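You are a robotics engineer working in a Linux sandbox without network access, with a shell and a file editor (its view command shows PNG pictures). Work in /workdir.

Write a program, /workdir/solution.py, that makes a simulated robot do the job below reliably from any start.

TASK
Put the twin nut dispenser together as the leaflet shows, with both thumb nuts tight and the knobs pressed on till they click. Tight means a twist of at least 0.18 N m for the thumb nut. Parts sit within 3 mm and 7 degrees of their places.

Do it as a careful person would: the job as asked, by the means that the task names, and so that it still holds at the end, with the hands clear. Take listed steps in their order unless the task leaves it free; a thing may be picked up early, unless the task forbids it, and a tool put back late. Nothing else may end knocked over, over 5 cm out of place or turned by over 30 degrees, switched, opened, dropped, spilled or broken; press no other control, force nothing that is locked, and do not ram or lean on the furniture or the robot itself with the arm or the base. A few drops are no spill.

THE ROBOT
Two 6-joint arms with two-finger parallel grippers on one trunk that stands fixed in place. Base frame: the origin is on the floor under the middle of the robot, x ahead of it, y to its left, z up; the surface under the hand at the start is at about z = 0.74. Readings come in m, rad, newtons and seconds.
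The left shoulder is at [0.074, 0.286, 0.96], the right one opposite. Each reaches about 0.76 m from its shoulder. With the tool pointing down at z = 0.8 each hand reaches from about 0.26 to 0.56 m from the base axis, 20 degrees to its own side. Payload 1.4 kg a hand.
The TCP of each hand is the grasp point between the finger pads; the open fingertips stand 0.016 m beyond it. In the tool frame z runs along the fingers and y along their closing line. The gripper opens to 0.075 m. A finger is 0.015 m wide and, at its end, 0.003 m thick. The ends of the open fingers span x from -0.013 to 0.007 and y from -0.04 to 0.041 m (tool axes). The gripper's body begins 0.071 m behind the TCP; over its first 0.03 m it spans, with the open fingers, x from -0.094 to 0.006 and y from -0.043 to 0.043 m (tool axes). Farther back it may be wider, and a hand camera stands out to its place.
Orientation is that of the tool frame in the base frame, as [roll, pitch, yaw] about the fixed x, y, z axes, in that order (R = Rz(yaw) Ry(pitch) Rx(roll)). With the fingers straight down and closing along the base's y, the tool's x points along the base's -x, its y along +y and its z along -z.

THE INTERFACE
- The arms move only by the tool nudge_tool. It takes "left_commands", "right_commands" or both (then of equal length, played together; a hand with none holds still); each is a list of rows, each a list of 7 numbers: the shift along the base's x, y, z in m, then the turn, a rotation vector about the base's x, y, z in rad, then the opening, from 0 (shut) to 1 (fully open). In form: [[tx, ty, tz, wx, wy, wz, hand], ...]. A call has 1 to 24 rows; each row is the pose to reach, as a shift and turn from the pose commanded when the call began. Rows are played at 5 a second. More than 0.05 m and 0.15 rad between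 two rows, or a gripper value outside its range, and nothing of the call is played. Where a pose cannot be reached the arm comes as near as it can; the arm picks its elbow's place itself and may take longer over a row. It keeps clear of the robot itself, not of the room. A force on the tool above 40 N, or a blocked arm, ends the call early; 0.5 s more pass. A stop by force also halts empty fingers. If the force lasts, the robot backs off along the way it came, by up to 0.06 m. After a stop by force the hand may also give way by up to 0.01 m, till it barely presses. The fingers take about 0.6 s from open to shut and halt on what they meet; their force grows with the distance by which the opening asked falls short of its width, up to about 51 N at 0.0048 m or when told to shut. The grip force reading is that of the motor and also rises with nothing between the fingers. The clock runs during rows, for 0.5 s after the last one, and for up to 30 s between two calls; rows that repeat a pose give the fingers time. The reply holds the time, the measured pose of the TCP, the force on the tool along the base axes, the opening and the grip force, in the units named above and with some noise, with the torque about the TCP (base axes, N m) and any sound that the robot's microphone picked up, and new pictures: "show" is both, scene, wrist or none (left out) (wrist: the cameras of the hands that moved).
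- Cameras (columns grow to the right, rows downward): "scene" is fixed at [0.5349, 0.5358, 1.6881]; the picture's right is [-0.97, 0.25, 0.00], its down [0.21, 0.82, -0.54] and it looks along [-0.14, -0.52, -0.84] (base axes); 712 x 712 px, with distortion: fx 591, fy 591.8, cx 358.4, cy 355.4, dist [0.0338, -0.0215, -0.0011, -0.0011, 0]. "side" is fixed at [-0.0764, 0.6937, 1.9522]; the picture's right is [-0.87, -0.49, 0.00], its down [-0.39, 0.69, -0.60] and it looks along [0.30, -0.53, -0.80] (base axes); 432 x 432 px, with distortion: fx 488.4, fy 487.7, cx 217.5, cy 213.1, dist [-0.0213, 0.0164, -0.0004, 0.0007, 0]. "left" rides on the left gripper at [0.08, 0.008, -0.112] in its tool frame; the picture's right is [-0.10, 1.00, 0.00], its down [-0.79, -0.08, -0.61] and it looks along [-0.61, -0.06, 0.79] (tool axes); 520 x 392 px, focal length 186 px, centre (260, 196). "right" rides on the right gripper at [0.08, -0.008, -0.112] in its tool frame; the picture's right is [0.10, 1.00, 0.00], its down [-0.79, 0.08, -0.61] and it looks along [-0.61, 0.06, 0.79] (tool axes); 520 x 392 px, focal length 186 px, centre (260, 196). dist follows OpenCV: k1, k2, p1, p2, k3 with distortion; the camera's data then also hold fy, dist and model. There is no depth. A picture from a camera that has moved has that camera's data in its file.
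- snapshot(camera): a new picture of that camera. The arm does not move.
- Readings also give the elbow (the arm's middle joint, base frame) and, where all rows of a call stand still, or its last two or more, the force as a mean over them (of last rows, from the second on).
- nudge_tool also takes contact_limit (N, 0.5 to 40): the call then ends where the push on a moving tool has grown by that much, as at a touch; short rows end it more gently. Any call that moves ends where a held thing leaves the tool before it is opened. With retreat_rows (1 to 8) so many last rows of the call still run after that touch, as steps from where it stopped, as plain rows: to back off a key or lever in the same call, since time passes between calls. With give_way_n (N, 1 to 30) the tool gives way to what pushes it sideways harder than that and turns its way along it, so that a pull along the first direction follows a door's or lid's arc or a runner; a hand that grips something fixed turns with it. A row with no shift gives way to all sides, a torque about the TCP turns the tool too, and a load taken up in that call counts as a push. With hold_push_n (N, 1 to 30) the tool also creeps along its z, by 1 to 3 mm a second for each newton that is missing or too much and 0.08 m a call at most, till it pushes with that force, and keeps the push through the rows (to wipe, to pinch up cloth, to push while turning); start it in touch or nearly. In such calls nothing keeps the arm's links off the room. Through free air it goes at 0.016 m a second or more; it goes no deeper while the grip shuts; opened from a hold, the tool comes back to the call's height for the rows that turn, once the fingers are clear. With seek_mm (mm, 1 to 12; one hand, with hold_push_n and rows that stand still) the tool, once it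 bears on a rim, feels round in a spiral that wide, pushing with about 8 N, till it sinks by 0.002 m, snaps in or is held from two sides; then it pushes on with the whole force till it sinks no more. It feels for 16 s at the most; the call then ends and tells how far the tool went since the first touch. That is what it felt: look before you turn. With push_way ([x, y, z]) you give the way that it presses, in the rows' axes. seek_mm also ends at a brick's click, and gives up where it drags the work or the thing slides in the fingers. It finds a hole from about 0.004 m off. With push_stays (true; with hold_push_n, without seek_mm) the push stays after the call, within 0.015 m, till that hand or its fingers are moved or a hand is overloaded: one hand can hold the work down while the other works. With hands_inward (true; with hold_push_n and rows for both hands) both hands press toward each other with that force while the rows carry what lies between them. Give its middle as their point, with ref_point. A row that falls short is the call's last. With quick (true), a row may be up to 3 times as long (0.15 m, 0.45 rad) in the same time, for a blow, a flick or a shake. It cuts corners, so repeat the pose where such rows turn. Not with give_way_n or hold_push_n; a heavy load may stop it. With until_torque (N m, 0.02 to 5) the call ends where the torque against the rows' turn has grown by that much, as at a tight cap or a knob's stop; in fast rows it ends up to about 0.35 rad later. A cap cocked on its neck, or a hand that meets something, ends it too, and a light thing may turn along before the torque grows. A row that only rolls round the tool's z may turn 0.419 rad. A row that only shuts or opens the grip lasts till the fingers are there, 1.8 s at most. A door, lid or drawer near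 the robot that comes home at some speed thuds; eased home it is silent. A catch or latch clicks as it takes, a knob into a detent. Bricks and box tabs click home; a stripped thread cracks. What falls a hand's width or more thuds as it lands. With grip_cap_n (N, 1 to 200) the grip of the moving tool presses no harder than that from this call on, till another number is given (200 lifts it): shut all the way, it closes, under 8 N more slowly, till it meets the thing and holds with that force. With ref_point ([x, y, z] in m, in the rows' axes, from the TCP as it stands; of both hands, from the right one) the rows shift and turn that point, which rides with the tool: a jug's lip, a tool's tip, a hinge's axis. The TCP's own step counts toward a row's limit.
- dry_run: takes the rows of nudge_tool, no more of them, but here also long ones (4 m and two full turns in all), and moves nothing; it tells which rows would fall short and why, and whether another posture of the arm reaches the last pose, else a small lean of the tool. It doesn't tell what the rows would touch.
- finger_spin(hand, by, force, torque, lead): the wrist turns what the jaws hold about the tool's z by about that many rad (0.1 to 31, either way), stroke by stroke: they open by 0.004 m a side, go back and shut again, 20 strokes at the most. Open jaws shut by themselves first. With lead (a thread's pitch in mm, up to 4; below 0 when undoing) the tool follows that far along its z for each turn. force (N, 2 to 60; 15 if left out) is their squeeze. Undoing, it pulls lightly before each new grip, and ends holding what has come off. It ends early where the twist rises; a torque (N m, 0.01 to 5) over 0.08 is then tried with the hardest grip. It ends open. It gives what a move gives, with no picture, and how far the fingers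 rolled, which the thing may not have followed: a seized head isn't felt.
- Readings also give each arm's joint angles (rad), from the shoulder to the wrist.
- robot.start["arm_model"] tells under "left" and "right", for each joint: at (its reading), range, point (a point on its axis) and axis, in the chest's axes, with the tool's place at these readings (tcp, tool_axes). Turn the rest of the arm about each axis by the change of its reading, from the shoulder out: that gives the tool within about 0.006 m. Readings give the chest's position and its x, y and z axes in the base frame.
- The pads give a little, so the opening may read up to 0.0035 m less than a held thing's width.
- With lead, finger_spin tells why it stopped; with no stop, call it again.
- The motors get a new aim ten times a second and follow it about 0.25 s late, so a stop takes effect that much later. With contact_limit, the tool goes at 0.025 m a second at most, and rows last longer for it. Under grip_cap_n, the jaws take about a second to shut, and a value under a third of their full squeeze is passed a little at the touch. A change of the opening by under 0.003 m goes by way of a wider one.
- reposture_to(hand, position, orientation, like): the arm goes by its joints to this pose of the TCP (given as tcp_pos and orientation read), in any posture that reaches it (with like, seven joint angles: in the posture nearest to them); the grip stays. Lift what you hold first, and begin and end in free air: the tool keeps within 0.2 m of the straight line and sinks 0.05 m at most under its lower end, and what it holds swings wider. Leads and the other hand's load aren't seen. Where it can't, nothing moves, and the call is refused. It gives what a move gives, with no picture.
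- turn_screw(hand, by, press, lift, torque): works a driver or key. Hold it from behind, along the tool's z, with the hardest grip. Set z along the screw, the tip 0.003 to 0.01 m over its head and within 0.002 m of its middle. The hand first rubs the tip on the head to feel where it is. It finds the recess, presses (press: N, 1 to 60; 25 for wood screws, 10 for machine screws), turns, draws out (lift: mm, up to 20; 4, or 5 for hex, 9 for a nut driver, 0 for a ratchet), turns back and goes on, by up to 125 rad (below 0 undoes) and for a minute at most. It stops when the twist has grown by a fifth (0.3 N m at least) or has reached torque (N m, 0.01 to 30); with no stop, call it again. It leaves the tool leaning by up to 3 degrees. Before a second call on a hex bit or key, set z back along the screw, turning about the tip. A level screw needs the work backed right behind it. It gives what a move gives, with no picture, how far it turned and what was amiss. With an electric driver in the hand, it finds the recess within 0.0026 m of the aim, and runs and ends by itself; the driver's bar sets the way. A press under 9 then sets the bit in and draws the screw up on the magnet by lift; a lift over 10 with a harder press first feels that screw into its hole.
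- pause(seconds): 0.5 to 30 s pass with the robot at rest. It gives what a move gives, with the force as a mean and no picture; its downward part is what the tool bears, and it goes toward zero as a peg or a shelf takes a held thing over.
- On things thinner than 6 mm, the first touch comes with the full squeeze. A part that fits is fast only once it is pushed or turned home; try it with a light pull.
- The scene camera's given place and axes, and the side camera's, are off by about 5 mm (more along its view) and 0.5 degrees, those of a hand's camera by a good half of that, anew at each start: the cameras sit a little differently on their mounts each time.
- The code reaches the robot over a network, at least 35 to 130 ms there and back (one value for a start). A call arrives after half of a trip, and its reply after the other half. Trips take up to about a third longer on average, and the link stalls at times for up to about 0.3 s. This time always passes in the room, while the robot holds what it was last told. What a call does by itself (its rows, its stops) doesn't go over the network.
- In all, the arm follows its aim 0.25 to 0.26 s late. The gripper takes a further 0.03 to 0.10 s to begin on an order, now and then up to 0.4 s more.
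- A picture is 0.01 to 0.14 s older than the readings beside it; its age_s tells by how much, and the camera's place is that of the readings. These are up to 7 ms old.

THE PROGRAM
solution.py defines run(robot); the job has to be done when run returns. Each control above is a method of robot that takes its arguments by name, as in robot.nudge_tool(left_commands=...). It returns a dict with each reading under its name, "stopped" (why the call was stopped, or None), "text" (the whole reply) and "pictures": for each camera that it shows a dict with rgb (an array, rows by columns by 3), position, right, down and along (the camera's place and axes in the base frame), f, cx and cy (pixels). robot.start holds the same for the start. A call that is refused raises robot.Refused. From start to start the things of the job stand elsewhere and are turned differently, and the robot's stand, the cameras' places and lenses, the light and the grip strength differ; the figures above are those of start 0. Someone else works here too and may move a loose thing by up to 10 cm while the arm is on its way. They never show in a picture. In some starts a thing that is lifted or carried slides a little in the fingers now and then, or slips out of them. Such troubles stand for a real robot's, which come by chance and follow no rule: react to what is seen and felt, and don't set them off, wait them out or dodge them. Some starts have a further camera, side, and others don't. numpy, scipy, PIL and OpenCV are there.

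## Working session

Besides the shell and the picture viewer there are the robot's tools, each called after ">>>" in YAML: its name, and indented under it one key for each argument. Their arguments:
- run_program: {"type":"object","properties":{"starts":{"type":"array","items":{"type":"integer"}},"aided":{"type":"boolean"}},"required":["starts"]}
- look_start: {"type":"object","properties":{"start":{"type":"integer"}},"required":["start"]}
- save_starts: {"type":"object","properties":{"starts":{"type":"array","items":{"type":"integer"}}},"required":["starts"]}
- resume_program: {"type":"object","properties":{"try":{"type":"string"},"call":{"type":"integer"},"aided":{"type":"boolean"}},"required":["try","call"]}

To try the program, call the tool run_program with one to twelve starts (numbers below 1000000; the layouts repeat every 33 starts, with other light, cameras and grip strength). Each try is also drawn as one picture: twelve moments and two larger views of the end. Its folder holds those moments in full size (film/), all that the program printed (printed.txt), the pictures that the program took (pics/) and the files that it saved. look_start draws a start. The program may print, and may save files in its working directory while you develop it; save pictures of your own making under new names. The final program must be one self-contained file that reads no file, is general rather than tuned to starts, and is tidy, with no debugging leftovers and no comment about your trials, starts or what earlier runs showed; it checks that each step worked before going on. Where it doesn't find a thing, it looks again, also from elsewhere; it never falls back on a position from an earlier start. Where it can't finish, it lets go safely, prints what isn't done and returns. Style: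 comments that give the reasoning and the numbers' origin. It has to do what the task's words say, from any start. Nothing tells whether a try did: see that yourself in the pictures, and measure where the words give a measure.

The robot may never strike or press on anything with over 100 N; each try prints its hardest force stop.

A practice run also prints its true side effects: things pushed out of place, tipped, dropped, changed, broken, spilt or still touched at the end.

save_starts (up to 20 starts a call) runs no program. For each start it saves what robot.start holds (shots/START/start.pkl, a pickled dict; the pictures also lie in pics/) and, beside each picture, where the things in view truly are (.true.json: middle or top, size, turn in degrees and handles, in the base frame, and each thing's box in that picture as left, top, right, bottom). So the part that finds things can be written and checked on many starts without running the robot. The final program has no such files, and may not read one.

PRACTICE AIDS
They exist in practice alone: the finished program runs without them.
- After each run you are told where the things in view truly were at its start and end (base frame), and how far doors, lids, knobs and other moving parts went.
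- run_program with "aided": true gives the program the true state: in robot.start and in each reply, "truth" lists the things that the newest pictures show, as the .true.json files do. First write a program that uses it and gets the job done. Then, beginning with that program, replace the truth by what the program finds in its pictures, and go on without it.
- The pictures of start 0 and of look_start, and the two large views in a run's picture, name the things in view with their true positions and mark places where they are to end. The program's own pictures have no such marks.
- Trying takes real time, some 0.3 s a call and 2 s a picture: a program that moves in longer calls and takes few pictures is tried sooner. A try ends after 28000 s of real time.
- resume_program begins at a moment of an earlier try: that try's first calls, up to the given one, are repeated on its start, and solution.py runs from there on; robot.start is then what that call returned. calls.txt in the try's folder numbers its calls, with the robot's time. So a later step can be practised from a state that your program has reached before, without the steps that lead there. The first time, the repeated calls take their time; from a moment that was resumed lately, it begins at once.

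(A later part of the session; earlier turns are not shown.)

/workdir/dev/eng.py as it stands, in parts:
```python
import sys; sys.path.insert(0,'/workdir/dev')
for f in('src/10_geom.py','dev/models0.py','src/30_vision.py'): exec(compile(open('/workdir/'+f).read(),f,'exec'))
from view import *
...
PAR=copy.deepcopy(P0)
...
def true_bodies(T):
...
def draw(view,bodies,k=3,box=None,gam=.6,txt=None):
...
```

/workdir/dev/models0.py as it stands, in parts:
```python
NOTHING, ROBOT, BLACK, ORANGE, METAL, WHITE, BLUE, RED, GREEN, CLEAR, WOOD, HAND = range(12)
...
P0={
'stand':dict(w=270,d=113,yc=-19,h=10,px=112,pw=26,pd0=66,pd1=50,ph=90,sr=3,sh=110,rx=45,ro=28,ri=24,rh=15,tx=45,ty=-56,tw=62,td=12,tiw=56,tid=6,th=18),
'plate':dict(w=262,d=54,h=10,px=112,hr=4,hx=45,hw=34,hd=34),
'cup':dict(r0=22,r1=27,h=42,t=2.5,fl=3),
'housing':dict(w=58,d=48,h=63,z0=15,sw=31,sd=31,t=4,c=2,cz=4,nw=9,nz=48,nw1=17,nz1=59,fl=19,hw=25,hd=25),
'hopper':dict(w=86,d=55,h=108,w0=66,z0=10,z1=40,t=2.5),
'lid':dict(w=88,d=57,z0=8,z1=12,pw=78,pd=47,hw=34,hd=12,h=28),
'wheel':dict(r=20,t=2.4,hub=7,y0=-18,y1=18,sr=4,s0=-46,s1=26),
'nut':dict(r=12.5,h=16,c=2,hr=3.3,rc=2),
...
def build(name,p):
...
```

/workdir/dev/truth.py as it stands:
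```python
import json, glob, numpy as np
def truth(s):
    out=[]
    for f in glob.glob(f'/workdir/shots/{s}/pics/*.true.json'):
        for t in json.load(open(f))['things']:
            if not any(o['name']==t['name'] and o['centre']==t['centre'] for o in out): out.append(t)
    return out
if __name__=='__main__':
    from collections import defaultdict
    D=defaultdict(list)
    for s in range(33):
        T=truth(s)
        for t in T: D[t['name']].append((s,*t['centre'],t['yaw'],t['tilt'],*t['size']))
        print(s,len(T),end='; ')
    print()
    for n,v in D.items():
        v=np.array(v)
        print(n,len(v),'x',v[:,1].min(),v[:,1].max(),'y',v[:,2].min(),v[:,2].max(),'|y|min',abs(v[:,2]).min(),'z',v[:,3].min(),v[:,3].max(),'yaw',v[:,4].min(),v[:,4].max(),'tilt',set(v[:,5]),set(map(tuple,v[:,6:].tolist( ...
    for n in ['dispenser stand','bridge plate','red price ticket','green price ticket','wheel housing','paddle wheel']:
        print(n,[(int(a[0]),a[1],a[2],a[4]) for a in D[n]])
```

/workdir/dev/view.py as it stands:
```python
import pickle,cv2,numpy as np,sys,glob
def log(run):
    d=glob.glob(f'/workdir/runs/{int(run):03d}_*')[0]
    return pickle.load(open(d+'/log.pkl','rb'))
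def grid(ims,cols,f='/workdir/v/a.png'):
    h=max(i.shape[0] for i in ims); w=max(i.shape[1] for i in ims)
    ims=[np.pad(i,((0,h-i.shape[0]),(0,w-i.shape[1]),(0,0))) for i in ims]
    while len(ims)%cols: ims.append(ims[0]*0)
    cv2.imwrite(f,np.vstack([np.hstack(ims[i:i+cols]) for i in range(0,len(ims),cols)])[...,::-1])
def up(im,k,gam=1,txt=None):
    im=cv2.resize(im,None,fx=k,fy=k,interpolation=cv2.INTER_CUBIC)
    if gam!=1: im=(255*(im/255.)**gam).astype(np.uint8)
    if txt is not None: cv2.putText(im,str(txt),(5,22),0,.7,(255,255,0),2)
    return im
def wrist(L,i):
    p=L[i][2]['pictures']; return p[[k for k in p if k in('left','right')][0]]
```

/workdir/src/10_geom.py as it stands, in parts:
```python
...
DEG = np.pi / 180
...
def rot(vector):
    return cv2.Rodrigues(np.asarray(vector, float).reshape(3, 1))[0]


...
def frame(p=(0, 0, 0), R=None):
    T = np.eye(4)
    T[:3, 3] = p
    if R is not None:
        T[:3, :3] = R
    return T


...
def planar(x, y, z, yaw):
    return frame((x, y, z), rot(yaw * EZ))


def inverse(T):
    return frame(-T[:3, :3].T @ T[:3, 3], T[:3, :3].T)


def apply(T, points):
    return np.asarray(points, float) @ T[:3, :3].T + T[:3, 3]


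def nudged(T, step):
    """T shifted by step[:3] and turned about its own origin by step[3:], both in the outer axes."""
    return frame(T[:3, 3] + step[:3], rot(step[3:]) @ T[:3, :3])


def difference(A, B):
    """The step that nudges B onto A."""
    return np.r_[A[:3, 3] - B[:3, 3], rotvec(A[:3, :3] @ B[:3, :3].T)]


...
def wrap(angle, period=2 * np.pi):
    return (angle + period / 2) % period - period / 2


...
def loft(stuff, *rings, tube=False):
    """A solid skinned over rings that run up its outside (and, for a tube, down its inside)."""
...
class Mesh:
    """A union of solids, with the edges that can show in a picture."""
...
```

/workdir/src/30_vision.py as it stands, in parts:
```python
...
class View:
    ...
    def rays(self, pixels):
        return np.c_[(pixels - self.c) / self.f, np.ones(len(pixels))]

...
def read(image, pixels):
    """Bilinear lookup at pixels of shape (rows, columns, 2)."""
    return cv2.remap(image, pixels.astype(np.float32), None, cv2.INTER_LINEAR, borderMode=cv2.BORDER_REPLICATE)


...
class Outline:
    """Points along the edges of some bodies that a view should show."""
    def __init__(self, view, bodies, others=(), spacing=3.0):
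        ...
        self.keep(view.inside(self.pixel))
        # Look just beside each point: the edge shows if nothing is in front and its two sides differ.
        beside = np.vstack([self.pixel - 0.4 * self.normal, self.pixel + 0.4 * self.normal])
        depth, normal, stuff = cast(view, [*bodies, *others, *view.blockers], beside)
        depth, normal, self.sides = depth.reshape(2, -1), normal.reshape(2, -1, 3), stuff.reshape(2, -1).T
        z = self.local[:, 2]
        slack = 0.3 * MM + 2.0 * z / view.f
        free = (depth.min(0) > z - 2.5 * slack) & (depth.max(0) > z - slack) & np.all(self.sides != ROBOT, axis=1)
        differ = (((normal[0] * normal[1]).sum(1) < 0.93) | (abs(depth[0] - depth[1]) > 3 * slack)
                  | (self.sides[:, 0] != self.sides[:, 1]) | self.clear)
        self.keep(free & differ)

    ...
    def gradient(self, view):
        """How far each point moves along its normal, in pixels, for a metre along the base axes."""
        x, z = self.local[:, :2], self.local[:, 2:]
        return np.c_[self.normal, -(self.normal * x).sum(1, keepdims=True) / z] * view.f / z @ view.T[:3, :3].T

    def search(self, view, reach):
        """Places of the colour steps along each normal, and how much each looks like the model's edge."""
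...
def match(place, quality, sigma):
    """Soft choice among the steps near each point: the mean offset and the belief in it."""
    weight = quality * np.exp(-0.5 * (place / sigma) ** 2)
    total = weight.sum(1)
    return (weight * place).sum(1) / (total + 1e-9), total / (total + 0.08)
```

View /workdir/v/a.png

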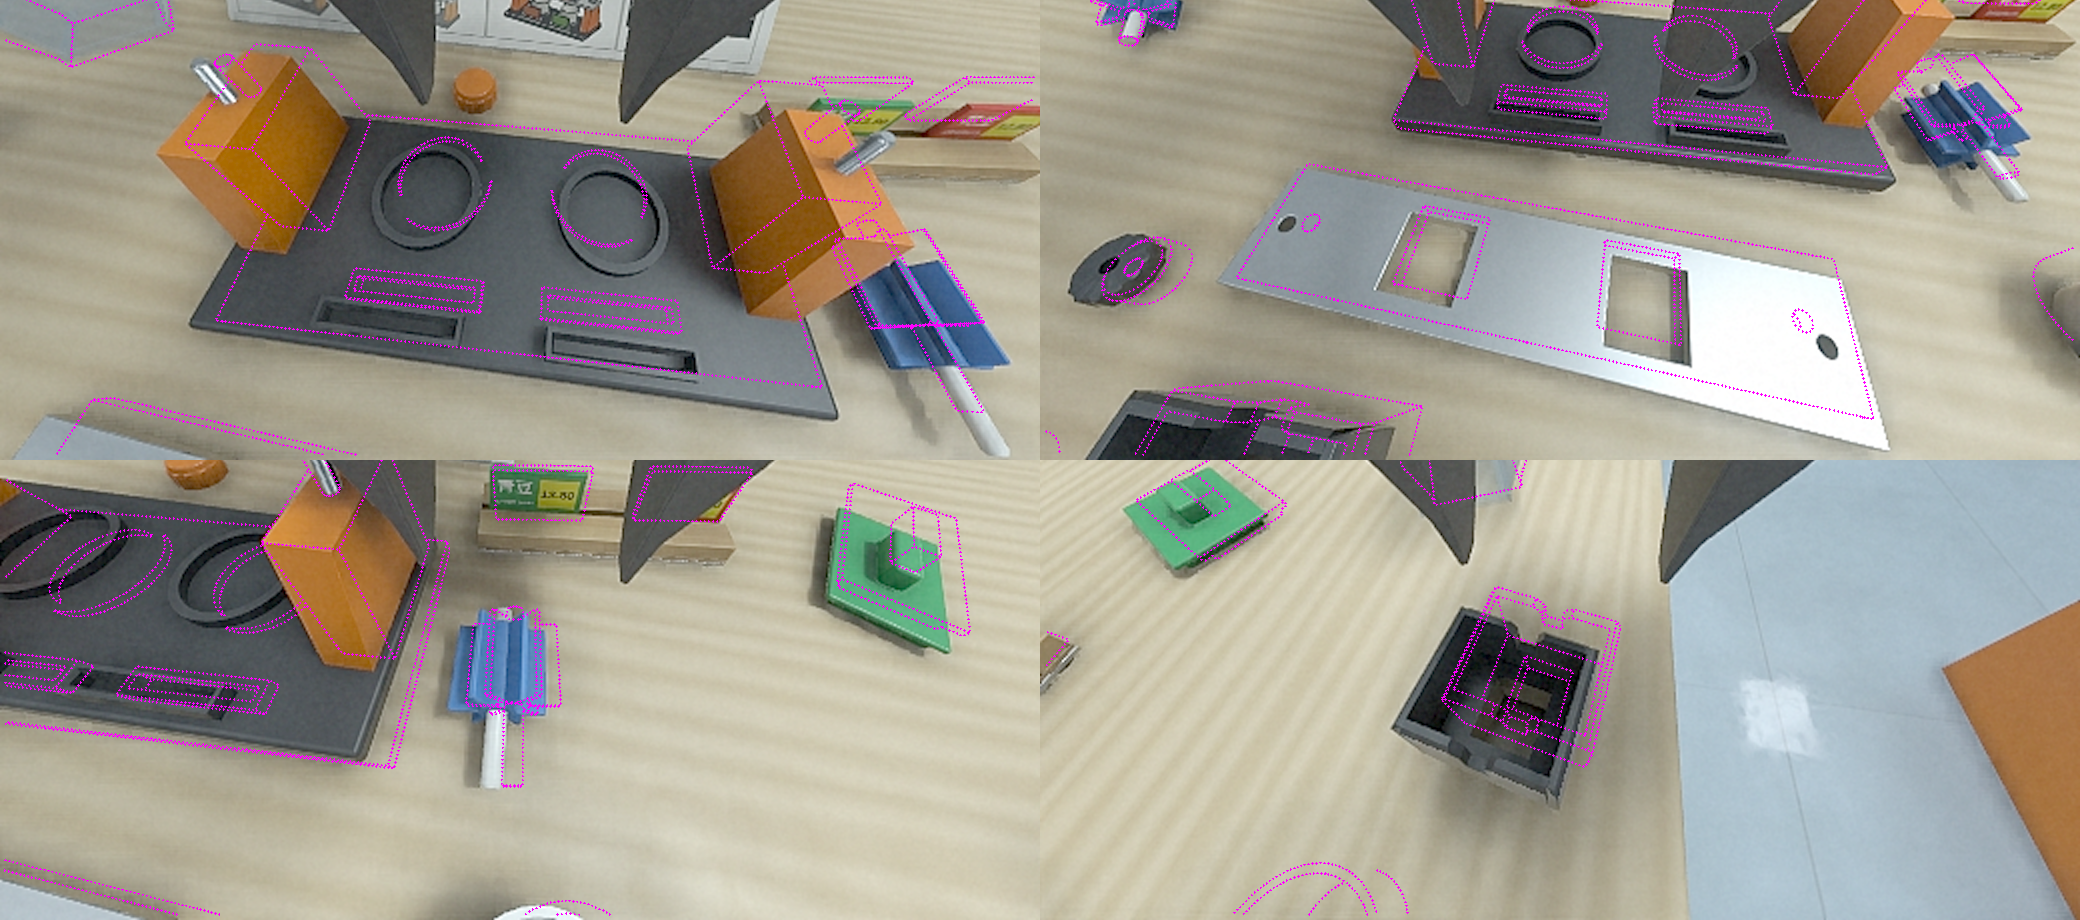

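```bash
cd /workdir; cat >> src/30_vision.py <<'E'


def edge_maps(view):
    """For eight directions, the distance in pixels to the nearest edge that runs that way."""
    if not hasattr(view, "distances"):
        smooth = cv2.GaussianBlur(view.tone, (0, 0), 0.6)
        grey = smooth.mean(2, keepdims=True)
        channels = np.concatenate([grey, 1.4 * (smooth - grey)], axis=2)
        gx, gy = (cv2.Sobel(channels, cv2.CV_32F, *order) for order in ((1, 0), (0, 1)))
        xx, yy, xy = (gx * gx).sum(2), (gy * gy).sum(2), (gx * gy).sum(2)
        angle, size = 0.5 * np.arctan2(2 * xy, xx - yy), np.sqrt(xx + yy)
        edges = cv2.Canny((size * np.cos(angle)).astype(np.int16), (size * np.sin(angle)).astype(np.int16),
                          30, 50, L2gradient=True) > 0
        view.distances = np.array([
            cv2.distanceTransform((~(edges & (abs(wrap(angle - k * np.pi / 8, np.pi)) < 0.3))).astype(np.uint8),
                                  cv2.DIST_L2, 3) for k in range(8)])
        view.closeness = {}
    return view.distances


def closeness(view, sigma):
    """Nearness to an edge, less what the clutter around would give by chance."""
    distances = edge_maps(view)
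    if sigma not in view.closeness:
        near = np.exp(-0.5 * (distances / sigma) ** 2)
        view.closeness[sigma] = np.array([m - 0.7 * cv2.blur(m, (31, 31)) for m in near])
    return view.closeness[sigma]


def rate(view, outline, steps, pivot, sigma):
    """How well the outline sits on the picture's edges after each rigid step about the pivot."""
    turns = Rotation.from_rotvec(steps[:, 3:]).as_matrix()
    to_camera = view.T[:3, :3].T
    local = (outline.world - pivot) @ (to_camera @ turns).transpose(0, 2, 1)
    local += ((pivot + steps[:, :3] - view.T[:3, 3]) @ to_camera.T)[:, None]
    pixel = np.rint(local[..., :2] / np.maximum(local[..., 2:], 1e-3) * view.f + view.c).astype(int)
    pixel = np.clip(pixel, 0, view.size - 1)
    direction = np.rint(np.arctan2(outline.normal[:, 1], outline.normal[:, 0]) / (np.pi / 8)).astype(int) % 8
    return closeness(view, sigma)[direction, pixel[..., 1], pixel[..., 0]] @ outline.weight


def anneal(score, root, sigmas=(6, 4, 2.5, 1.5), count=500):
    """Particle search for the step that scores best; steps are root @ (a standard normal vector)."""
    random = np.random.default_rng(0)
    z = random.standard_normal((2 * count, root.shape[1]))
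    z[0] = 0
    spread = 0.5
    for sigma in np.repeat(sigmas, 2):
        value = score(z @ root.T, sigma) - 1.5 * (z ** 2).sum(1)
        best = z[np.argsort(-value)[:count // 12]]
        z = np.repeat(best, 12, axis=0)
        z = np.vstack([best, z + spread * random.standard_normal(z.shape) * random.random((len(z), 1))])
        spread *= 0.75
    return best[0] @ root.T
E
cat > dev/ba.py <<'E'
from eng import *
def cam_root(view,sp=0.006,sr=3*DEG):
    return np.diag([sp]*3+[sr]*3)
def coarse_cam(v,bodies,sp=0.006,sr=2.5*DEG,back=0.06):
    for it in range(2):
        o=Outline(v,bodies,spacing=6)
        if len(o.weight)<5: return
        o.weight=o.weight*np.where(o.clear,.5,1)*np.where((o.sides==NOTHING).any(1),1,.5)
        piv=apply(v.T,[0,0.03,back])
        st=anneal(lambda s,sg: rate(v,o,s,piv,sg),np.diag([sp]*3+[sr]*3)*(1 if it==0 else .4),sigmas=(6,4,2.5,1.5) if it==0 else (2.5,1.5))
        W=frame(piv+st[:3],rot(st[3:]))@frame(-piv)
        v.T=inverse(W)@v.T
def ba(groups,free,sigmas=(3,2,1.5,1,1),par=PAR,body_sd=(.0006,.5*DEG),verbose=True,cam_sd=(.02,.1),psd=3):
    """groups: list of (views, bodies[kind,T,T0,sd6]); free: list of (kind,param)"""
    for sg in sigmas:
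        M={k:build(k,par[k]) for k in par}
        dV={}
        for j,(k,n) in enumerate(free):
            p=dict(par[k]); p[n]+=1e-3; dV[j]=(build(k,p).points-M[k].points)/1e-3
        N=len(free); off=[]
        for vs,bs in groups: off.append(N); N+=6*len(vs)+6*len(bs)
        H=np.zeros((N,N)); g=np.zeros(N); res=[]
        for (vs,bs),o0 in zip(groups,off):
            bodies=[(M[b[0]],b[1]) for b in bs]; ob=o0+6*len(vs)
            for i,v in enumerate(vs):
                o=Outline(v,bodies,spacing=2)
                a=slice(o0+6*i,o0+6*i+6); W=np.diag(1/np.repeat(cam_sd,3)**2); H[a,a]+=W; g[a]+=W@difference(v.told,v.T)
                if len(o.t)<3: continue
                r,w=match(*o.search(v,int(np.ceil(2.5*sg))),sg); w=w*o.weight/2/(0.5**2)/3
                G=o.gradient(v)
                cols=np.r_[np.arange(len(free)),np.arange(o0+6*i,o0+6*i+6),np.arange(ob,ob+6*len(bs))]
                J=np.zeros((len(r),len(cols))); nf=len(free)
                J[:,nf:nf+6]=-np.c_[G,np.cross(o.world-v.T[:3,3],G)]
                for bi,b in enumerate(bs):
                    m=o.body==bi
                    if not m.any(): continue
                    J[m,nf+6+6*bi:nf+12+6*bi]=np.c_[G[m],np.cross(o.world[m]-b[1][:3,3],G[m])]
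                    e=M[b[0]].edges[o.edge[m]]; t=o.t[m][:,None]
                    for j,(k,n) in enumerate(free):
                        if k==b[0]: J[m,j]=(((dV[j][e[:,0]]*(1-t)+dV[j][e[:,1]]*t)@b[1][:3,:3].T)*G[m]).sum(1)
                H[np.ix_(cols,cols)]+=J.T@(J*w[:,None]); g[cols]+=J.T@(w*r); res.append((np.sqrt((w*r*r).sum()/(w.sum()+1e-9)),(w/(o.weight/2/.25/3)).mean()))
            for bi,b in enumerate(bs):
                a=slice(ob+6*bi,ob+6*bi+6); W=np.diag(1/np.array(b[3])**2); H[a,a]+=W; g[a]+=W@difference(b[2],b[1])
        for j,(k,n) in enumerate(free): H[j,j]+=1/psd**2; g[j]+=(P0[k][n]-par[k][n])/psd**2
        x=np.linalg.solve(H,g)
        for j,(k,n) in enumerate(free): par[k][n]=round(float(par[k][n]+x[j]),2)
        for (vs,bs),o0 in zip(groups,off):
            for i,v in enumerate(vs): v.T=nudged(v.T,x[o0+6*i:o0+6*i+6])
            for bi,b in enumerate(bs): b[1]=nudged(b[1],x[o0+6*len(vs)+6*bi:][:6])
        if verbose: print('sigma',sg,np.mean(res,0))
    if free:
        sd=np.sqrt(np.diag(np.linalg.inv(H))[:len(free)])
        for k in dict.fromkeys(k for k,n in free): print(k,' '.join(f'{n}={par[k][n]}±{sd[j]:.2f}' for j,(kk,n) in enumerate(free) if kk==k))
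    return res
SD=[.0006,.0006,.0001,.002,.002,.5*DEG]
def mk(B): return [[k,T.copy(),T.copy(),SD] for k,T in B]
def finger_block(v,width=.075):
    # crude: mask the fingers in picture space by a mesh in front of the camera
    polys=[[(213,165),(203,172),(120,245),(60,392),(205,392)],[(303,174),(318,180),(390,255),(440,392),(298,392)],[(60,290),(440,290),(440,392),(60,392)]]
    S=[]
    for p in polys:
        r=v.rays(np.array(p,float)); 
        if np.cross(r[1]-r[0],r[2]-r[1])[2]<0: r=r[::-1]
        S.append(loft(ROBOT,r*10,r*11))
    return Mesh(*S)
class WV(View):
    def __init__(s,p):
        super().__init__(p); s.fm=finger_block(s)
    @property
    def blockers(s): return [(s.fm,s.T)]
    @blockers.setter
    def blockers(s,v): pass
E
cat > dev/fit1.py <<'E'
from ba import *
L=log(5); B=[b for b in true_bodies(truth(7)) if b[0]!='nut']; M={k:build(k,PAR[k]) for k in PAR}
bs=mk(B); bodies=[(M[b[0]],b[1]) for b in bs]
idx=list(range(5,24))+[25,26]
vs=[WV(wrist(L,i)) for i in idx]
for v in vs: coarse_cam(v,bodies)
free=[('stand',n) for n in PAR['stand'] if n not in('w','d')]+[('plate',n) for n in 'px hr hx hw hd'.split()]
ba([(vs,bs)],[],(3,2))
ba([(vs,bs)],free,(3,3,3,2,2,2,1.5,1.5,1,1))
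for i,v in zip(idx,vs):
    d=difference(v.T,v.told); print(i,d[:3]*1000,d[3:]/DEG)
M={k:build(k,PAR[k]) for k in PAR}; bodies=[(M[b[0]],b[1]) for b in bs]
grid([draw(vs[idx.index(i)],bodies,2,(0,0,520,230))[::-1,::-1] for i in (8,12,17,22)],2)
pickle.dump([v.T for v in vs],open('/workdir/dev/c5.pkl','wb'))
E
cd dev; time python3 fit1.py
```

```text
sigma 3 [1.293 0.871]
sigma 2 [0.955 0.829]
sigma 3 [1.215 0.877]
sigma 3 [1.099 0.888]
sigma 3 [1.028 0.892]
sigma 2 [0.809 0.862]
sigma 2 [0.794 0.865]
sigma 2 [0.766 0.867]
sigma 1.5 [0.69  0.841]
sigma 1.5 [0.658 0.843]
sigma 1 [0.598 0.797]
sigma 1 [0.577 0.8  ]
stand yc=-14.12±0.04 h=12.79±0.06 px=118.6±0.03 pw=21.76±0.05 pd0=64.73±0.12 pd1=44.05±0.10 ph=86.82±0.08 sr=3.16±0.04 sh=106.85±0.12 rx=49.26±0.04 ro=28.98±0.04 ri=23.81±0.05 rh=18.41±0.09 tx=46.55±0.17 ty=-55.15±0.39 tw=57.76±0.50 td=3.03±0.78 tiw=58.05±0.95 tid=-1.37±0.80 th=13.43±0.16
plate px=118.39±0.09 hr=3.87±0.06 hx=48.13±0.04 hw=33.64±0.07 hd=34.06±0.07
5 [-9.06   5.963 -7.83 ] [-0.621 -5.081  1.422]
6 [-9.726  5.57  -8.222] [-0.614 -5.034  1.503]
7 [-8.752  4.188 -7.931] [-1.061 -4.99   1.282]
8 [-8.854  3.45  -7.996] [-1.388 -4.977  1.34 ]
9 [-8.633  1.27  -8.519] [-1.666 -4.772  1.365]
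10 [-9.639  0.383 -8.241] [-2.188 -4.704  1.252]
11 [-9.423  0.47  -7.623] [-1.371 -4.739  1.347]
12 [-8.842  2.256 -7.319] [-0.954 -4.712  1.299]
13 [-8.992  5.752 -8.697] [ 0.42  -5.024  1.453]
14 [-9.166  0.296 -8.312] [-2.156 -4.487  1.414]
15 [-9.169 -1.392 -8.061] [-2.659 -4.329  1.461]
16 [-10.084  -1.219  -9.861] [-2.85  -4.575  1.358]
17 [-5.365 -0.436 -6.313] [-2.829 -2.689  1.296]
18 [-9.437 -2.157 -7.343] [-3.158 -3.171  1.308]
19 [-10.849  -4.636  -7.186] [-3.72  -2.402  1.179]
20 [-11.057  -3.856  -7.118] [-3.494 -2.13   1.322]
21 [-12.106  -6.267 -12.835] [-3.47  -2.028  1.717]
22 [-14.472  -8.194 -12.51 ] [-2.622 -1.569  1.306]
23 [-15.186  -6.546 -13.197] [-3.896 -1.825  0.981]
25 [-8.578 -4.993 -6.635] [-3.383 -3.242  0.548]
26 [-8.172 -2.366 -5.909] [-3.329 -3.443  0.542]
real	0m15.119s
user	0m27.884s
sys	0m1.155s
```

View /workdir/v/a.png

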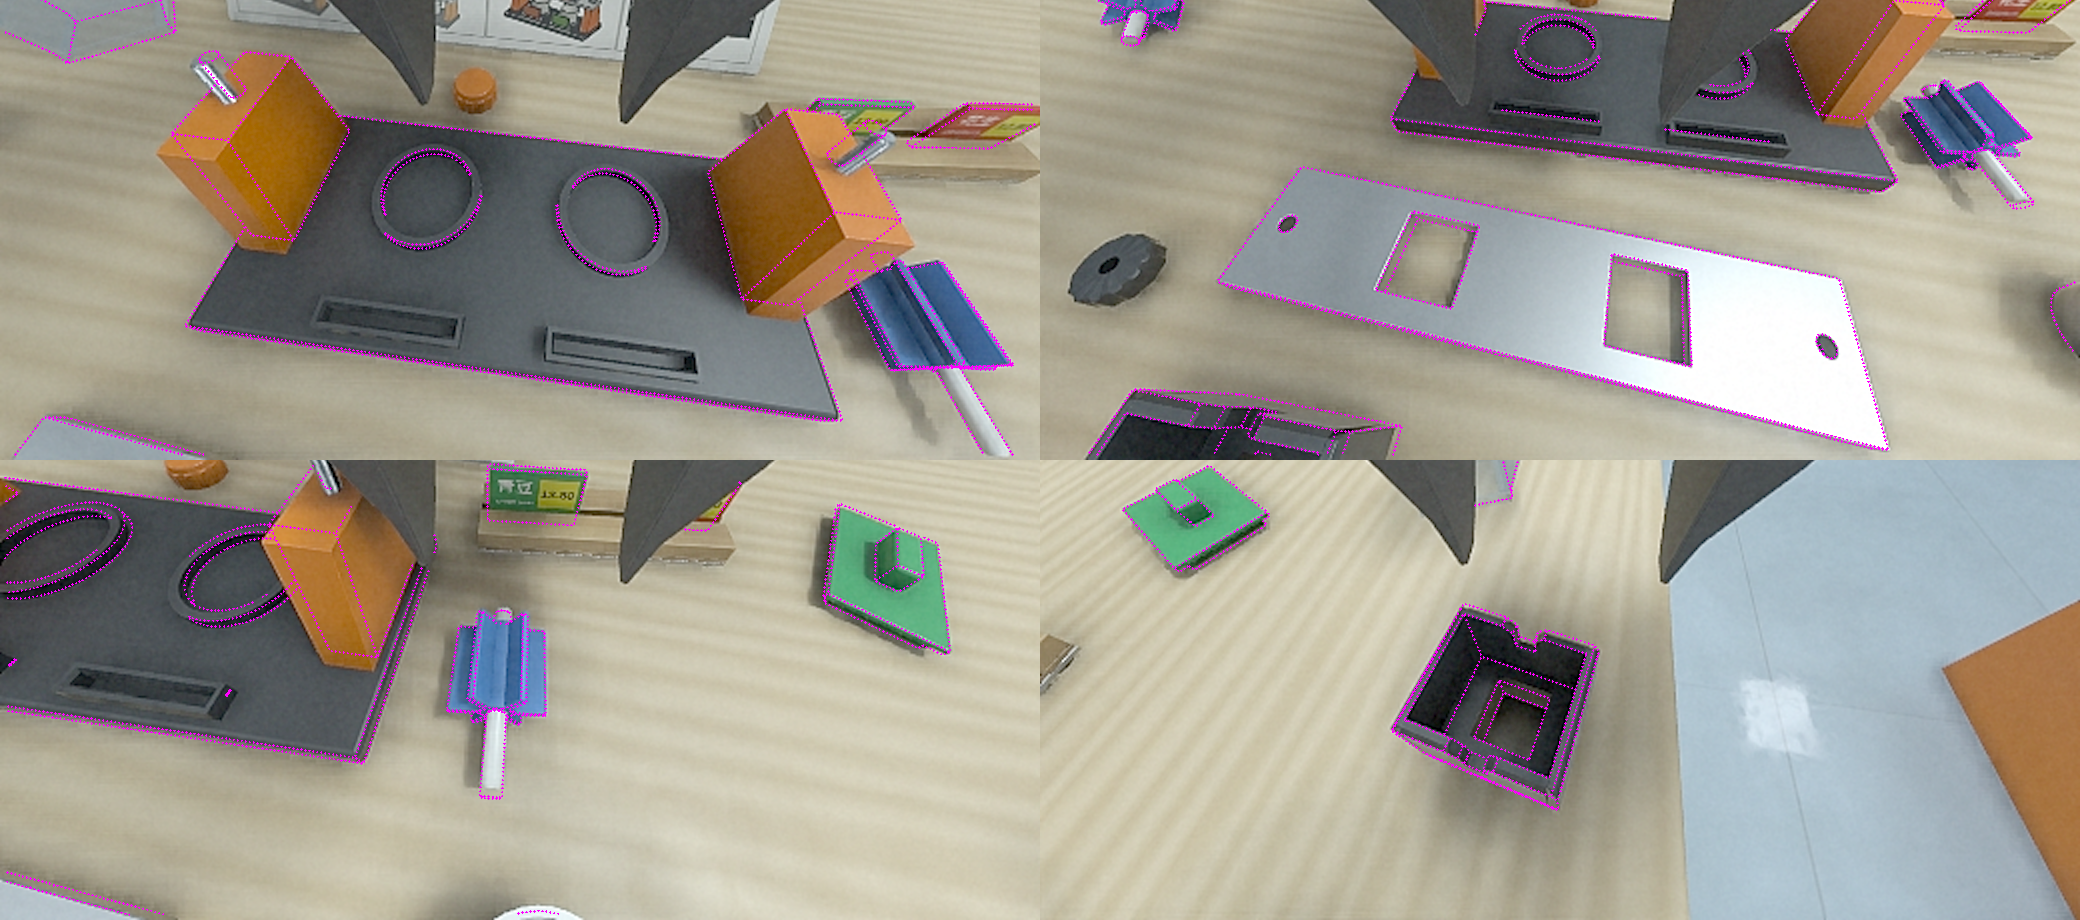

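```bash
cd /workdir; python3 - <<'E'
import re
s=open('src/30_vision.py').read()
s=s.replace("""        differ = (((normal[0] * normal[1]).sum(1) < 0.93) | (abs(depth[0] - depth[1]) > 3 * slack)
                  | (self.sides[:, 0] != self.sides[:, 1]) | self.clear)
""","""        hit = view.rays(beside).reshape(2, -1, 3) * depth[..., None]
        differ = (((normal[0] * normal[1]).sum(1) < 0.93) | (abs(((hit[0] - hit[1]) * normal[0]).sum(1)) > MM)
                  | (self.sides[:, 0] != self.sides[:, 1]) | self.clear)
""")
open('src/30_vision.py','w').write(s)
s=open('dev/models0.py').read()
s=s.replace("yc=-19,h=10,px=112,pw=26,pd0=66,pd1=50,ph=90,sr=3,sh=110,rx=45,ro=28,ri=24,rh=15,tx=45,ty=-56,tw=62,td=12,tiw=56,tid=6,th=18","yc=-11.5,h=12,px=118,pw=22,pd0=70,pd1=50,ph=88,sr=3,sh=110,rx=48,ro=29,ri=24,rh=18,tx=48,ty=-57,tw=62,td=12,tiw=56,tid=6,th=20")
s=s.replace("px=112,hr=4,hx=45","px=118,hr=4,hx=48")
open('dev/models0.py','w').write(s)
E
cat > dev/fit1.py <<'E'
from ba import *
B=[b for b in true_bodies(truth(7))]; M={k:build(k,PAR[k]) for k in PAR}
G=[]; names=[]
for run,idx in((5,list(range(5,24))+list(range(25,35))),(6,[2,3,6,10,12]),(6,[14,15,18,19])):
    L=log(run); bs=mk(B)
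    for b in bs:
        if b[0]=='nut' and run==5: b[1]=planar(.328,-.105,.74,0); b[2]=b[1].copy()
        if b[0]=='hopper' and idx[0]==14 and b[1][1,3]<-.5: b[1]=planar(.307,-.781,.74,-164*DEG); b[2]=b[1].copy()
    bodies=[(M[b[0]],b[1]) for b in bs]
    vs=[WV(wrist(L,i)) for i in idx]
    for v in vs: coarse_cam(v,bodies)
    G.append((vs,bs)); names+=[(run,i) for i in idx]
free=[('stand',n) for n in PAR['stand'] if n not in('w','d')]+[('plate',n) for n in 'px hr hx hw hd'.split()]
free+=[(k,n) for k in('cup','housing','hopper','lid','wheel','nut','knob') for n in PAR[k]]
ba(G,[],(3,2))
ba(G,free,(3,3,2,2,2,1.5,1.5,1,1,1,1))
V=sum([g[0] for g in G],[]); 
M={k:build(k,PAR[k]) for k in PAR}
BB=sum([[[(M[b[0]],b[1]) for b in g[1]]]*len(g[0]) for g in G],[])
def dr(run,i,box,k=3): j=names.index((run,i)); return draw(V[j],BB[j],k,box)[::-1,::-1]
grid([dr(5,8,(200,10,440,180),2.7),dr(6,2,(200,0,360,130),4),dr(6,3,(170,100,330,230),4),dr(6,10,(180,10,340,140),4),dr(5,32,(90,90,290,200),3.2),dr(5,24,(190,70,350,190),4)],3)
pickle.dump({n:(v.T,v.told) for n,v in zip(names,V)},open('/workdir/dev/c5.pkl','wb'))
json.dump(PAR,open('/workdir/dev/par1.json','w'))
E
cd dev; time python3 fit1.py
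```

```text
sigma 3 [1.048 0.89 ]
sigma 2 [0.816 0.864]
sigma 3 [0.947 0.894]
sigma 3 [0.779 0.897]
sigma 2 [0.636 0.874]
sigma 2 [0.601 0.875]
sigma 2 [0.587 0.875]
sigma 1.5 [0.556 0.858]
sigma 1.5 [0.54  0.859]
sigma 1 [0.524 0.823]
sigma 1 [0.507 0.824]
sigma 1 [0.5   0.824]
sigma 1 [0.497 0.824]
stand yc=-10.85±0.03 h=12.54±0.06 px=118.78±0.03 pw=21.83±0.04 pd0=71.34±0.08 pd1=52.49±0.06 ph=85.98±0.06 sr=2.27±0.03 sh=108.07±0.12 rx=48.39±0.03 ro=26.21±0.02 ri=25.81±0.02 rh=18.17±0.07 tx=48.33±0.04 ty=-56.55±0.03 tw=59.44±0.10 td=7.85±0.03 tiw=58.7±0.10 tid=7.83±0.03 th=21.61±0.07
plate px=118.5±0.09 hr=3.83±0.06 hx=48.2±0.04 hw=33.66±0.07 hd=34.03±0.06
cup r0=22.06±0.04 r1=25.82±0.02 h=41.67±0.09 t=0.07±0.03 fl=0.22±0.12
housing w=58.1±0.05 d=47.55±0.04 h=63.12±0.09 z0=22.8±0.11 sw=29.81±0.26 sd=30.77±0.22 t=3.85±0.02 c=1.23±0.02 cz=2.26±0.04 nw=8.95±0.06 nz=45.64±0.13 nw1=15.56±0.09 nz1=57.34±0.14 fl=22.89±0.10 hw=26.41±0.09 hd=26.36±0.09
hopper w=86.26±0.06 d=55.34±0.07 h=108.43±0.06 w0=64.75±0.09 z0=5.65±0.27 z1=39.13±0.23 t=2.5±3.00
lid w=88.8±0.10 d=57.17±0.05 z0=11.24±0.10 z1=11.4±0.09 pw=73.97±0.25 pd=44.94±0.19 hw=34.39±0.12 hd=12.11±0.06 h=27.22±0.10
wheel r=20.12±0.02 t=0.34±0.04 hub=4.67±0.07 y0=-20.49±0.36 y1=17.28±0.36 sr=3.79±0.03 s0=-45.87±0.37 s1=25.64±0.38
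nut r=13.1±0.13 h=13.1±0.17 c=2.0±0.82 hr=2.64±0.36 rc=0.73±0.15
knob r=13.38±0.06 h=17.69±0.19 c=-0.46±0.14 rc=0.5±0.09Traceback (most recent call last):
  File "/workdir/dev/fit1.py", line 21, in <module>
    grid([dr(5,8,(200,10,440,180),2.7),dr(6,2,(200,0,360,130),4),dr(6,3,(170,100,330,230),4),dr(6,10,(180,10,340,140),4),dr(5,32,(90,90,290,200),3.2),dr(5,24,(190,70,350,190),4)],3)
                                                                                                                                                      ~~^^^^^^^^^^^^^^^^^^^^^^^^^
  File "/workdir/dev/fit1.py", line 20, in dr
    def dr(run,i,box,k=3): j=names.index((run,i)); return draw(V[j],BB[j],k,box)[::-1,::-1]
                             ~~~~~~~~~~~^^^^^^^^^
ValueError: (5, 24) is not in list

real	0m28.004s
user	0m51.188s
sys	0m2.027s
```

View /workdir/v/a.png

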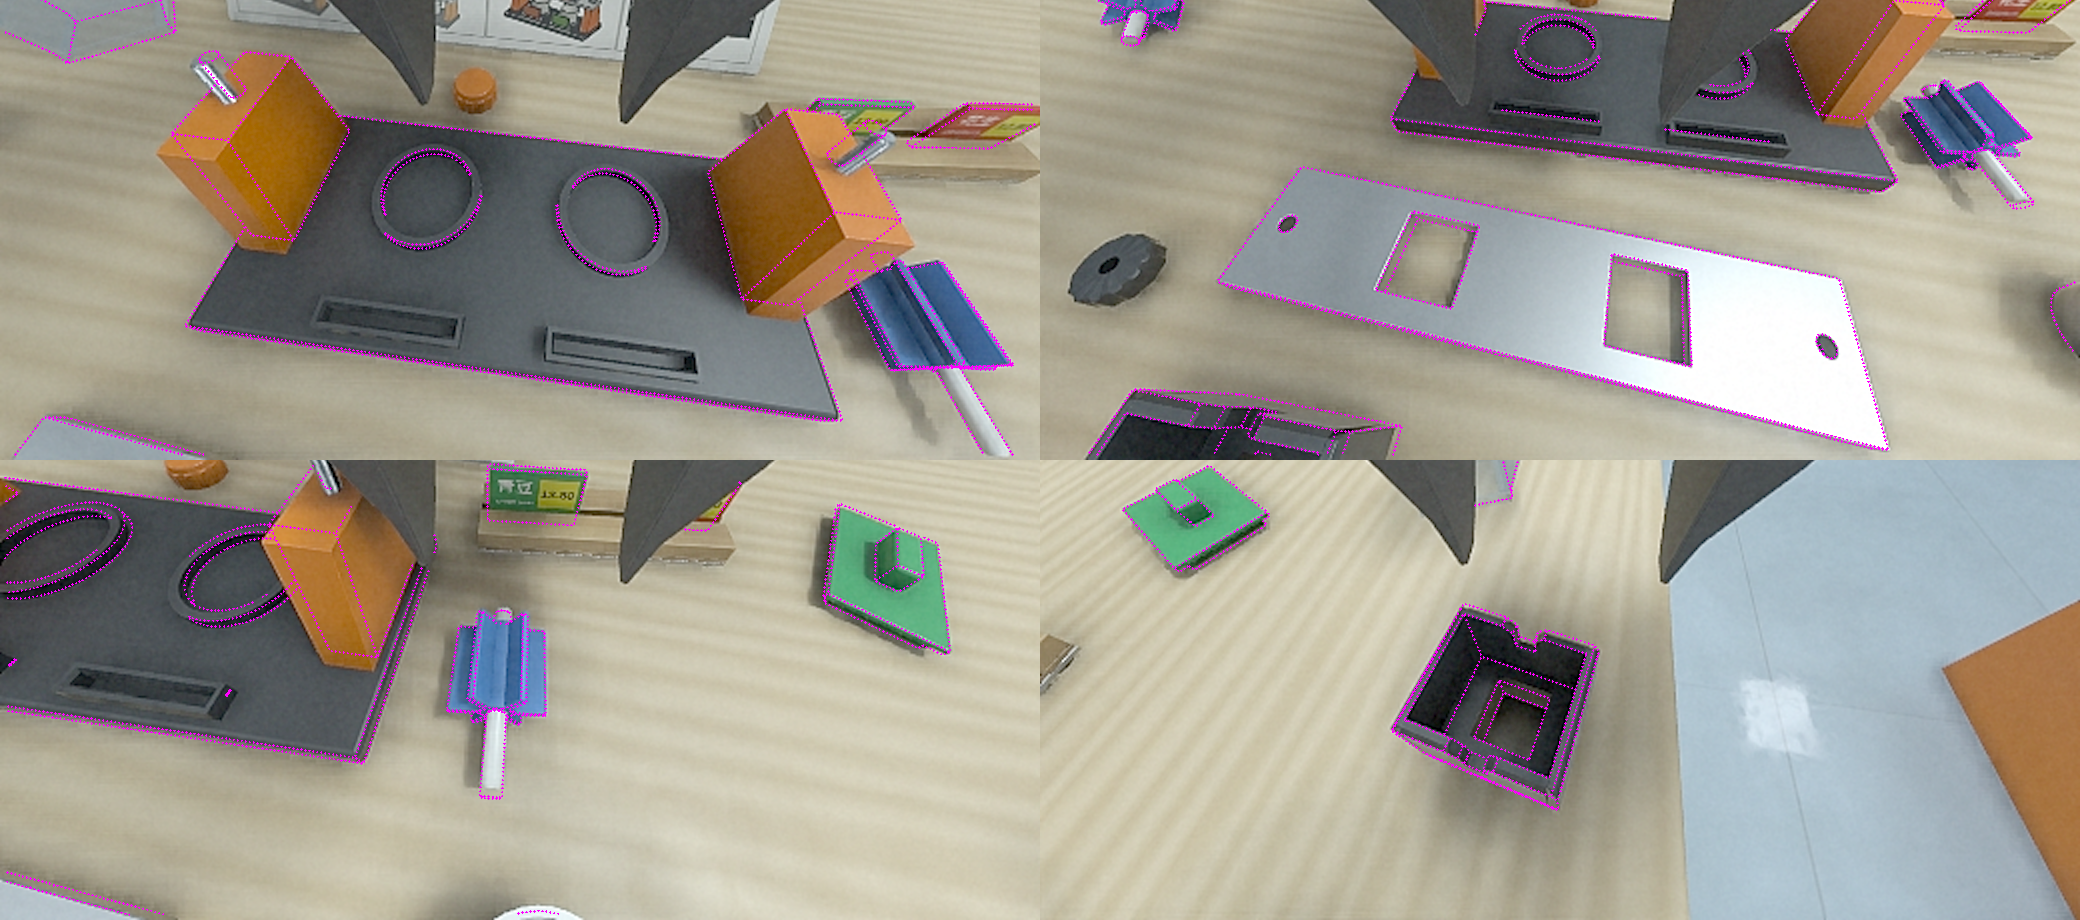

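```bash
cd /workdir; python3 - <<'E'
s=open('dev/models0.py').read()
s=s.replace("pd0=70,pd1=50,ph=88,sr=3,sh=110,rx=48,ro=29,ri=24,rh=18,tx=48,ty=-57,tw=62,td=12,tiw=56,tid=6,th=20","pd0=72,pd1=52,ph=86,sr=3,sh=110,rx=48,ro=28.5,ri=23.5,rh=18,tx=48,ty=-57,tw=62,td=11,tiw=56,tid=5.5,th=22")
s=s.replace("z0=15,sw=31,sd=31,t=4,c=2,cz=4,nw=9,nz=48,nw1=17,nz1=59,fl=19,hw=25,hd=25","z0=20,sw=32,sd=32,t=4,c=1.5,cz=3,nw=9,nz=45.5,nw1=16,nz1=58,fl=23,hw=26,hd=26")
s=s.replace("w0=66,z0=10,z1=40","w0=65,z0=6,z1=39").replace("z0=8,z1=12,pw=78,pd=47","z0=8,z1=12,pw=76,pd=46").replace("y0=-18,y1=18,sr=4,s0=-46,s1=26","y0=-18.5,y1=18.5,sr=4,s0=-45,s1=27").replace("hub=7","hub=6")
open('dev/models0.py','w').write(s)
s=open('dev/fit1.py').read()
s=s.replace("ba(G,[],(3,2))","ba(G,[],(3,2,1.5,1))").replace("(3,3,2,2,2,1.5,1.5,1,1,1,1)","(1,.8,.8,.7,.7,.7,.7,.7)").replace("dr(5,24,(190,70,350,190),4)","dr(6,15,(170,90,330,210),4)")
open('dev/fit1.py','w').write(s)
E
cd dev; time python3 fit1.py
```

```text
sigma 3 [0.981 0.893]
sigma 2 [0.739 0.87 ]
sigma 1.5 [0.648 0.85 ]
sigma 1 [0.582 0.809]
sigma 1 [0.567 0.811]
sigma 0.8 [0.482 0.791]
sigma 0.8 [0.458 0.795]
sigma 0.7 [0.433 0.781]
sigma 0.7 [0.424 0.783]
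sigma 0.7 [0.417 0.785]
sigma 0.7 [0.413 0.785]
sigma 0.7 [0.411 0.785]
stand yc=-11.84±0.03 h=12.5±0.06 px=118.83±0.03 pw=21.84±0.04 pd0=72.24±0.08 pd1=52.43±0.06 ph=85.33±0.06 sr=2.68±0.03 sh=107.21±0.10 rx=48.42±0.03 ro=27.7±0.02 ri=23.78±0.02 rh=19.65±0.07 tx=48.27±0.03 ty=-57.42±0.03 tw=60.4±0.09 td=11.02±0.03 tiw=57.34±0.11 tid=6.83±0.04 th=22.5±0.07
plate px=118.49±0.09 hr=3.8±0.06 hx=48.16±0.04 hw=33.6±0.07 hd=33.93±0.06
cup r0=22.2±0.06 r1=27.24±0.02 h=41.56±0.10 t=2.17±0.03 fl=4.34±0.22
housing w=58.16±0.05 d=47.62±0.04 h=63.01±0.09 z0=22.85±0.12 sw=29.62±0.27 sd=31.05±0.26 t=3.92±0.02 c=1.37±0.02 cz=2.18±0.04 nw=8.94±0.06 nz=45.64±0.13 nw1=15.64±0.09 nz1=57.24±0.14 fl=26.8±0.13 hw=26.02±0.09 hd=25.98±0.09
hopper w=85.88±0.06 d=55.63±0.07 h=108.17±0.07 w0=65.46±0.09 z0=7.71±0.28 z1=38.81±0.24 t=2.5±3.00
lid w=88.33±0.11 d=56.97±0.06 z0=11.12±0.10 z1=11.24±0.09 pw=74.73±0.25 pd=45.81±0.19 hw=33.92±0.12 hd=12.11±0.06 h=26.81±0.10
wheel r=19.89±0.02 t=2.06±0.04 hub=4.09±0.12 y0=-19.38±0.36 y1=17.79±0.36 sr=3.89±0.03 s0=-44.84±0.37 s1=26.71±0.38
nut r=12.82±0.07 h=15.87±0.19 c=2.64±0.16 hr=3.04±0.25 rc=2.45±0.13
knob r=14.73±0.06 h=17.85±0.17 c=2.01±0.15 rc=1.88±0.09
real	0m25.102s
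user	0m45.920s
sys	0m1.919s
```

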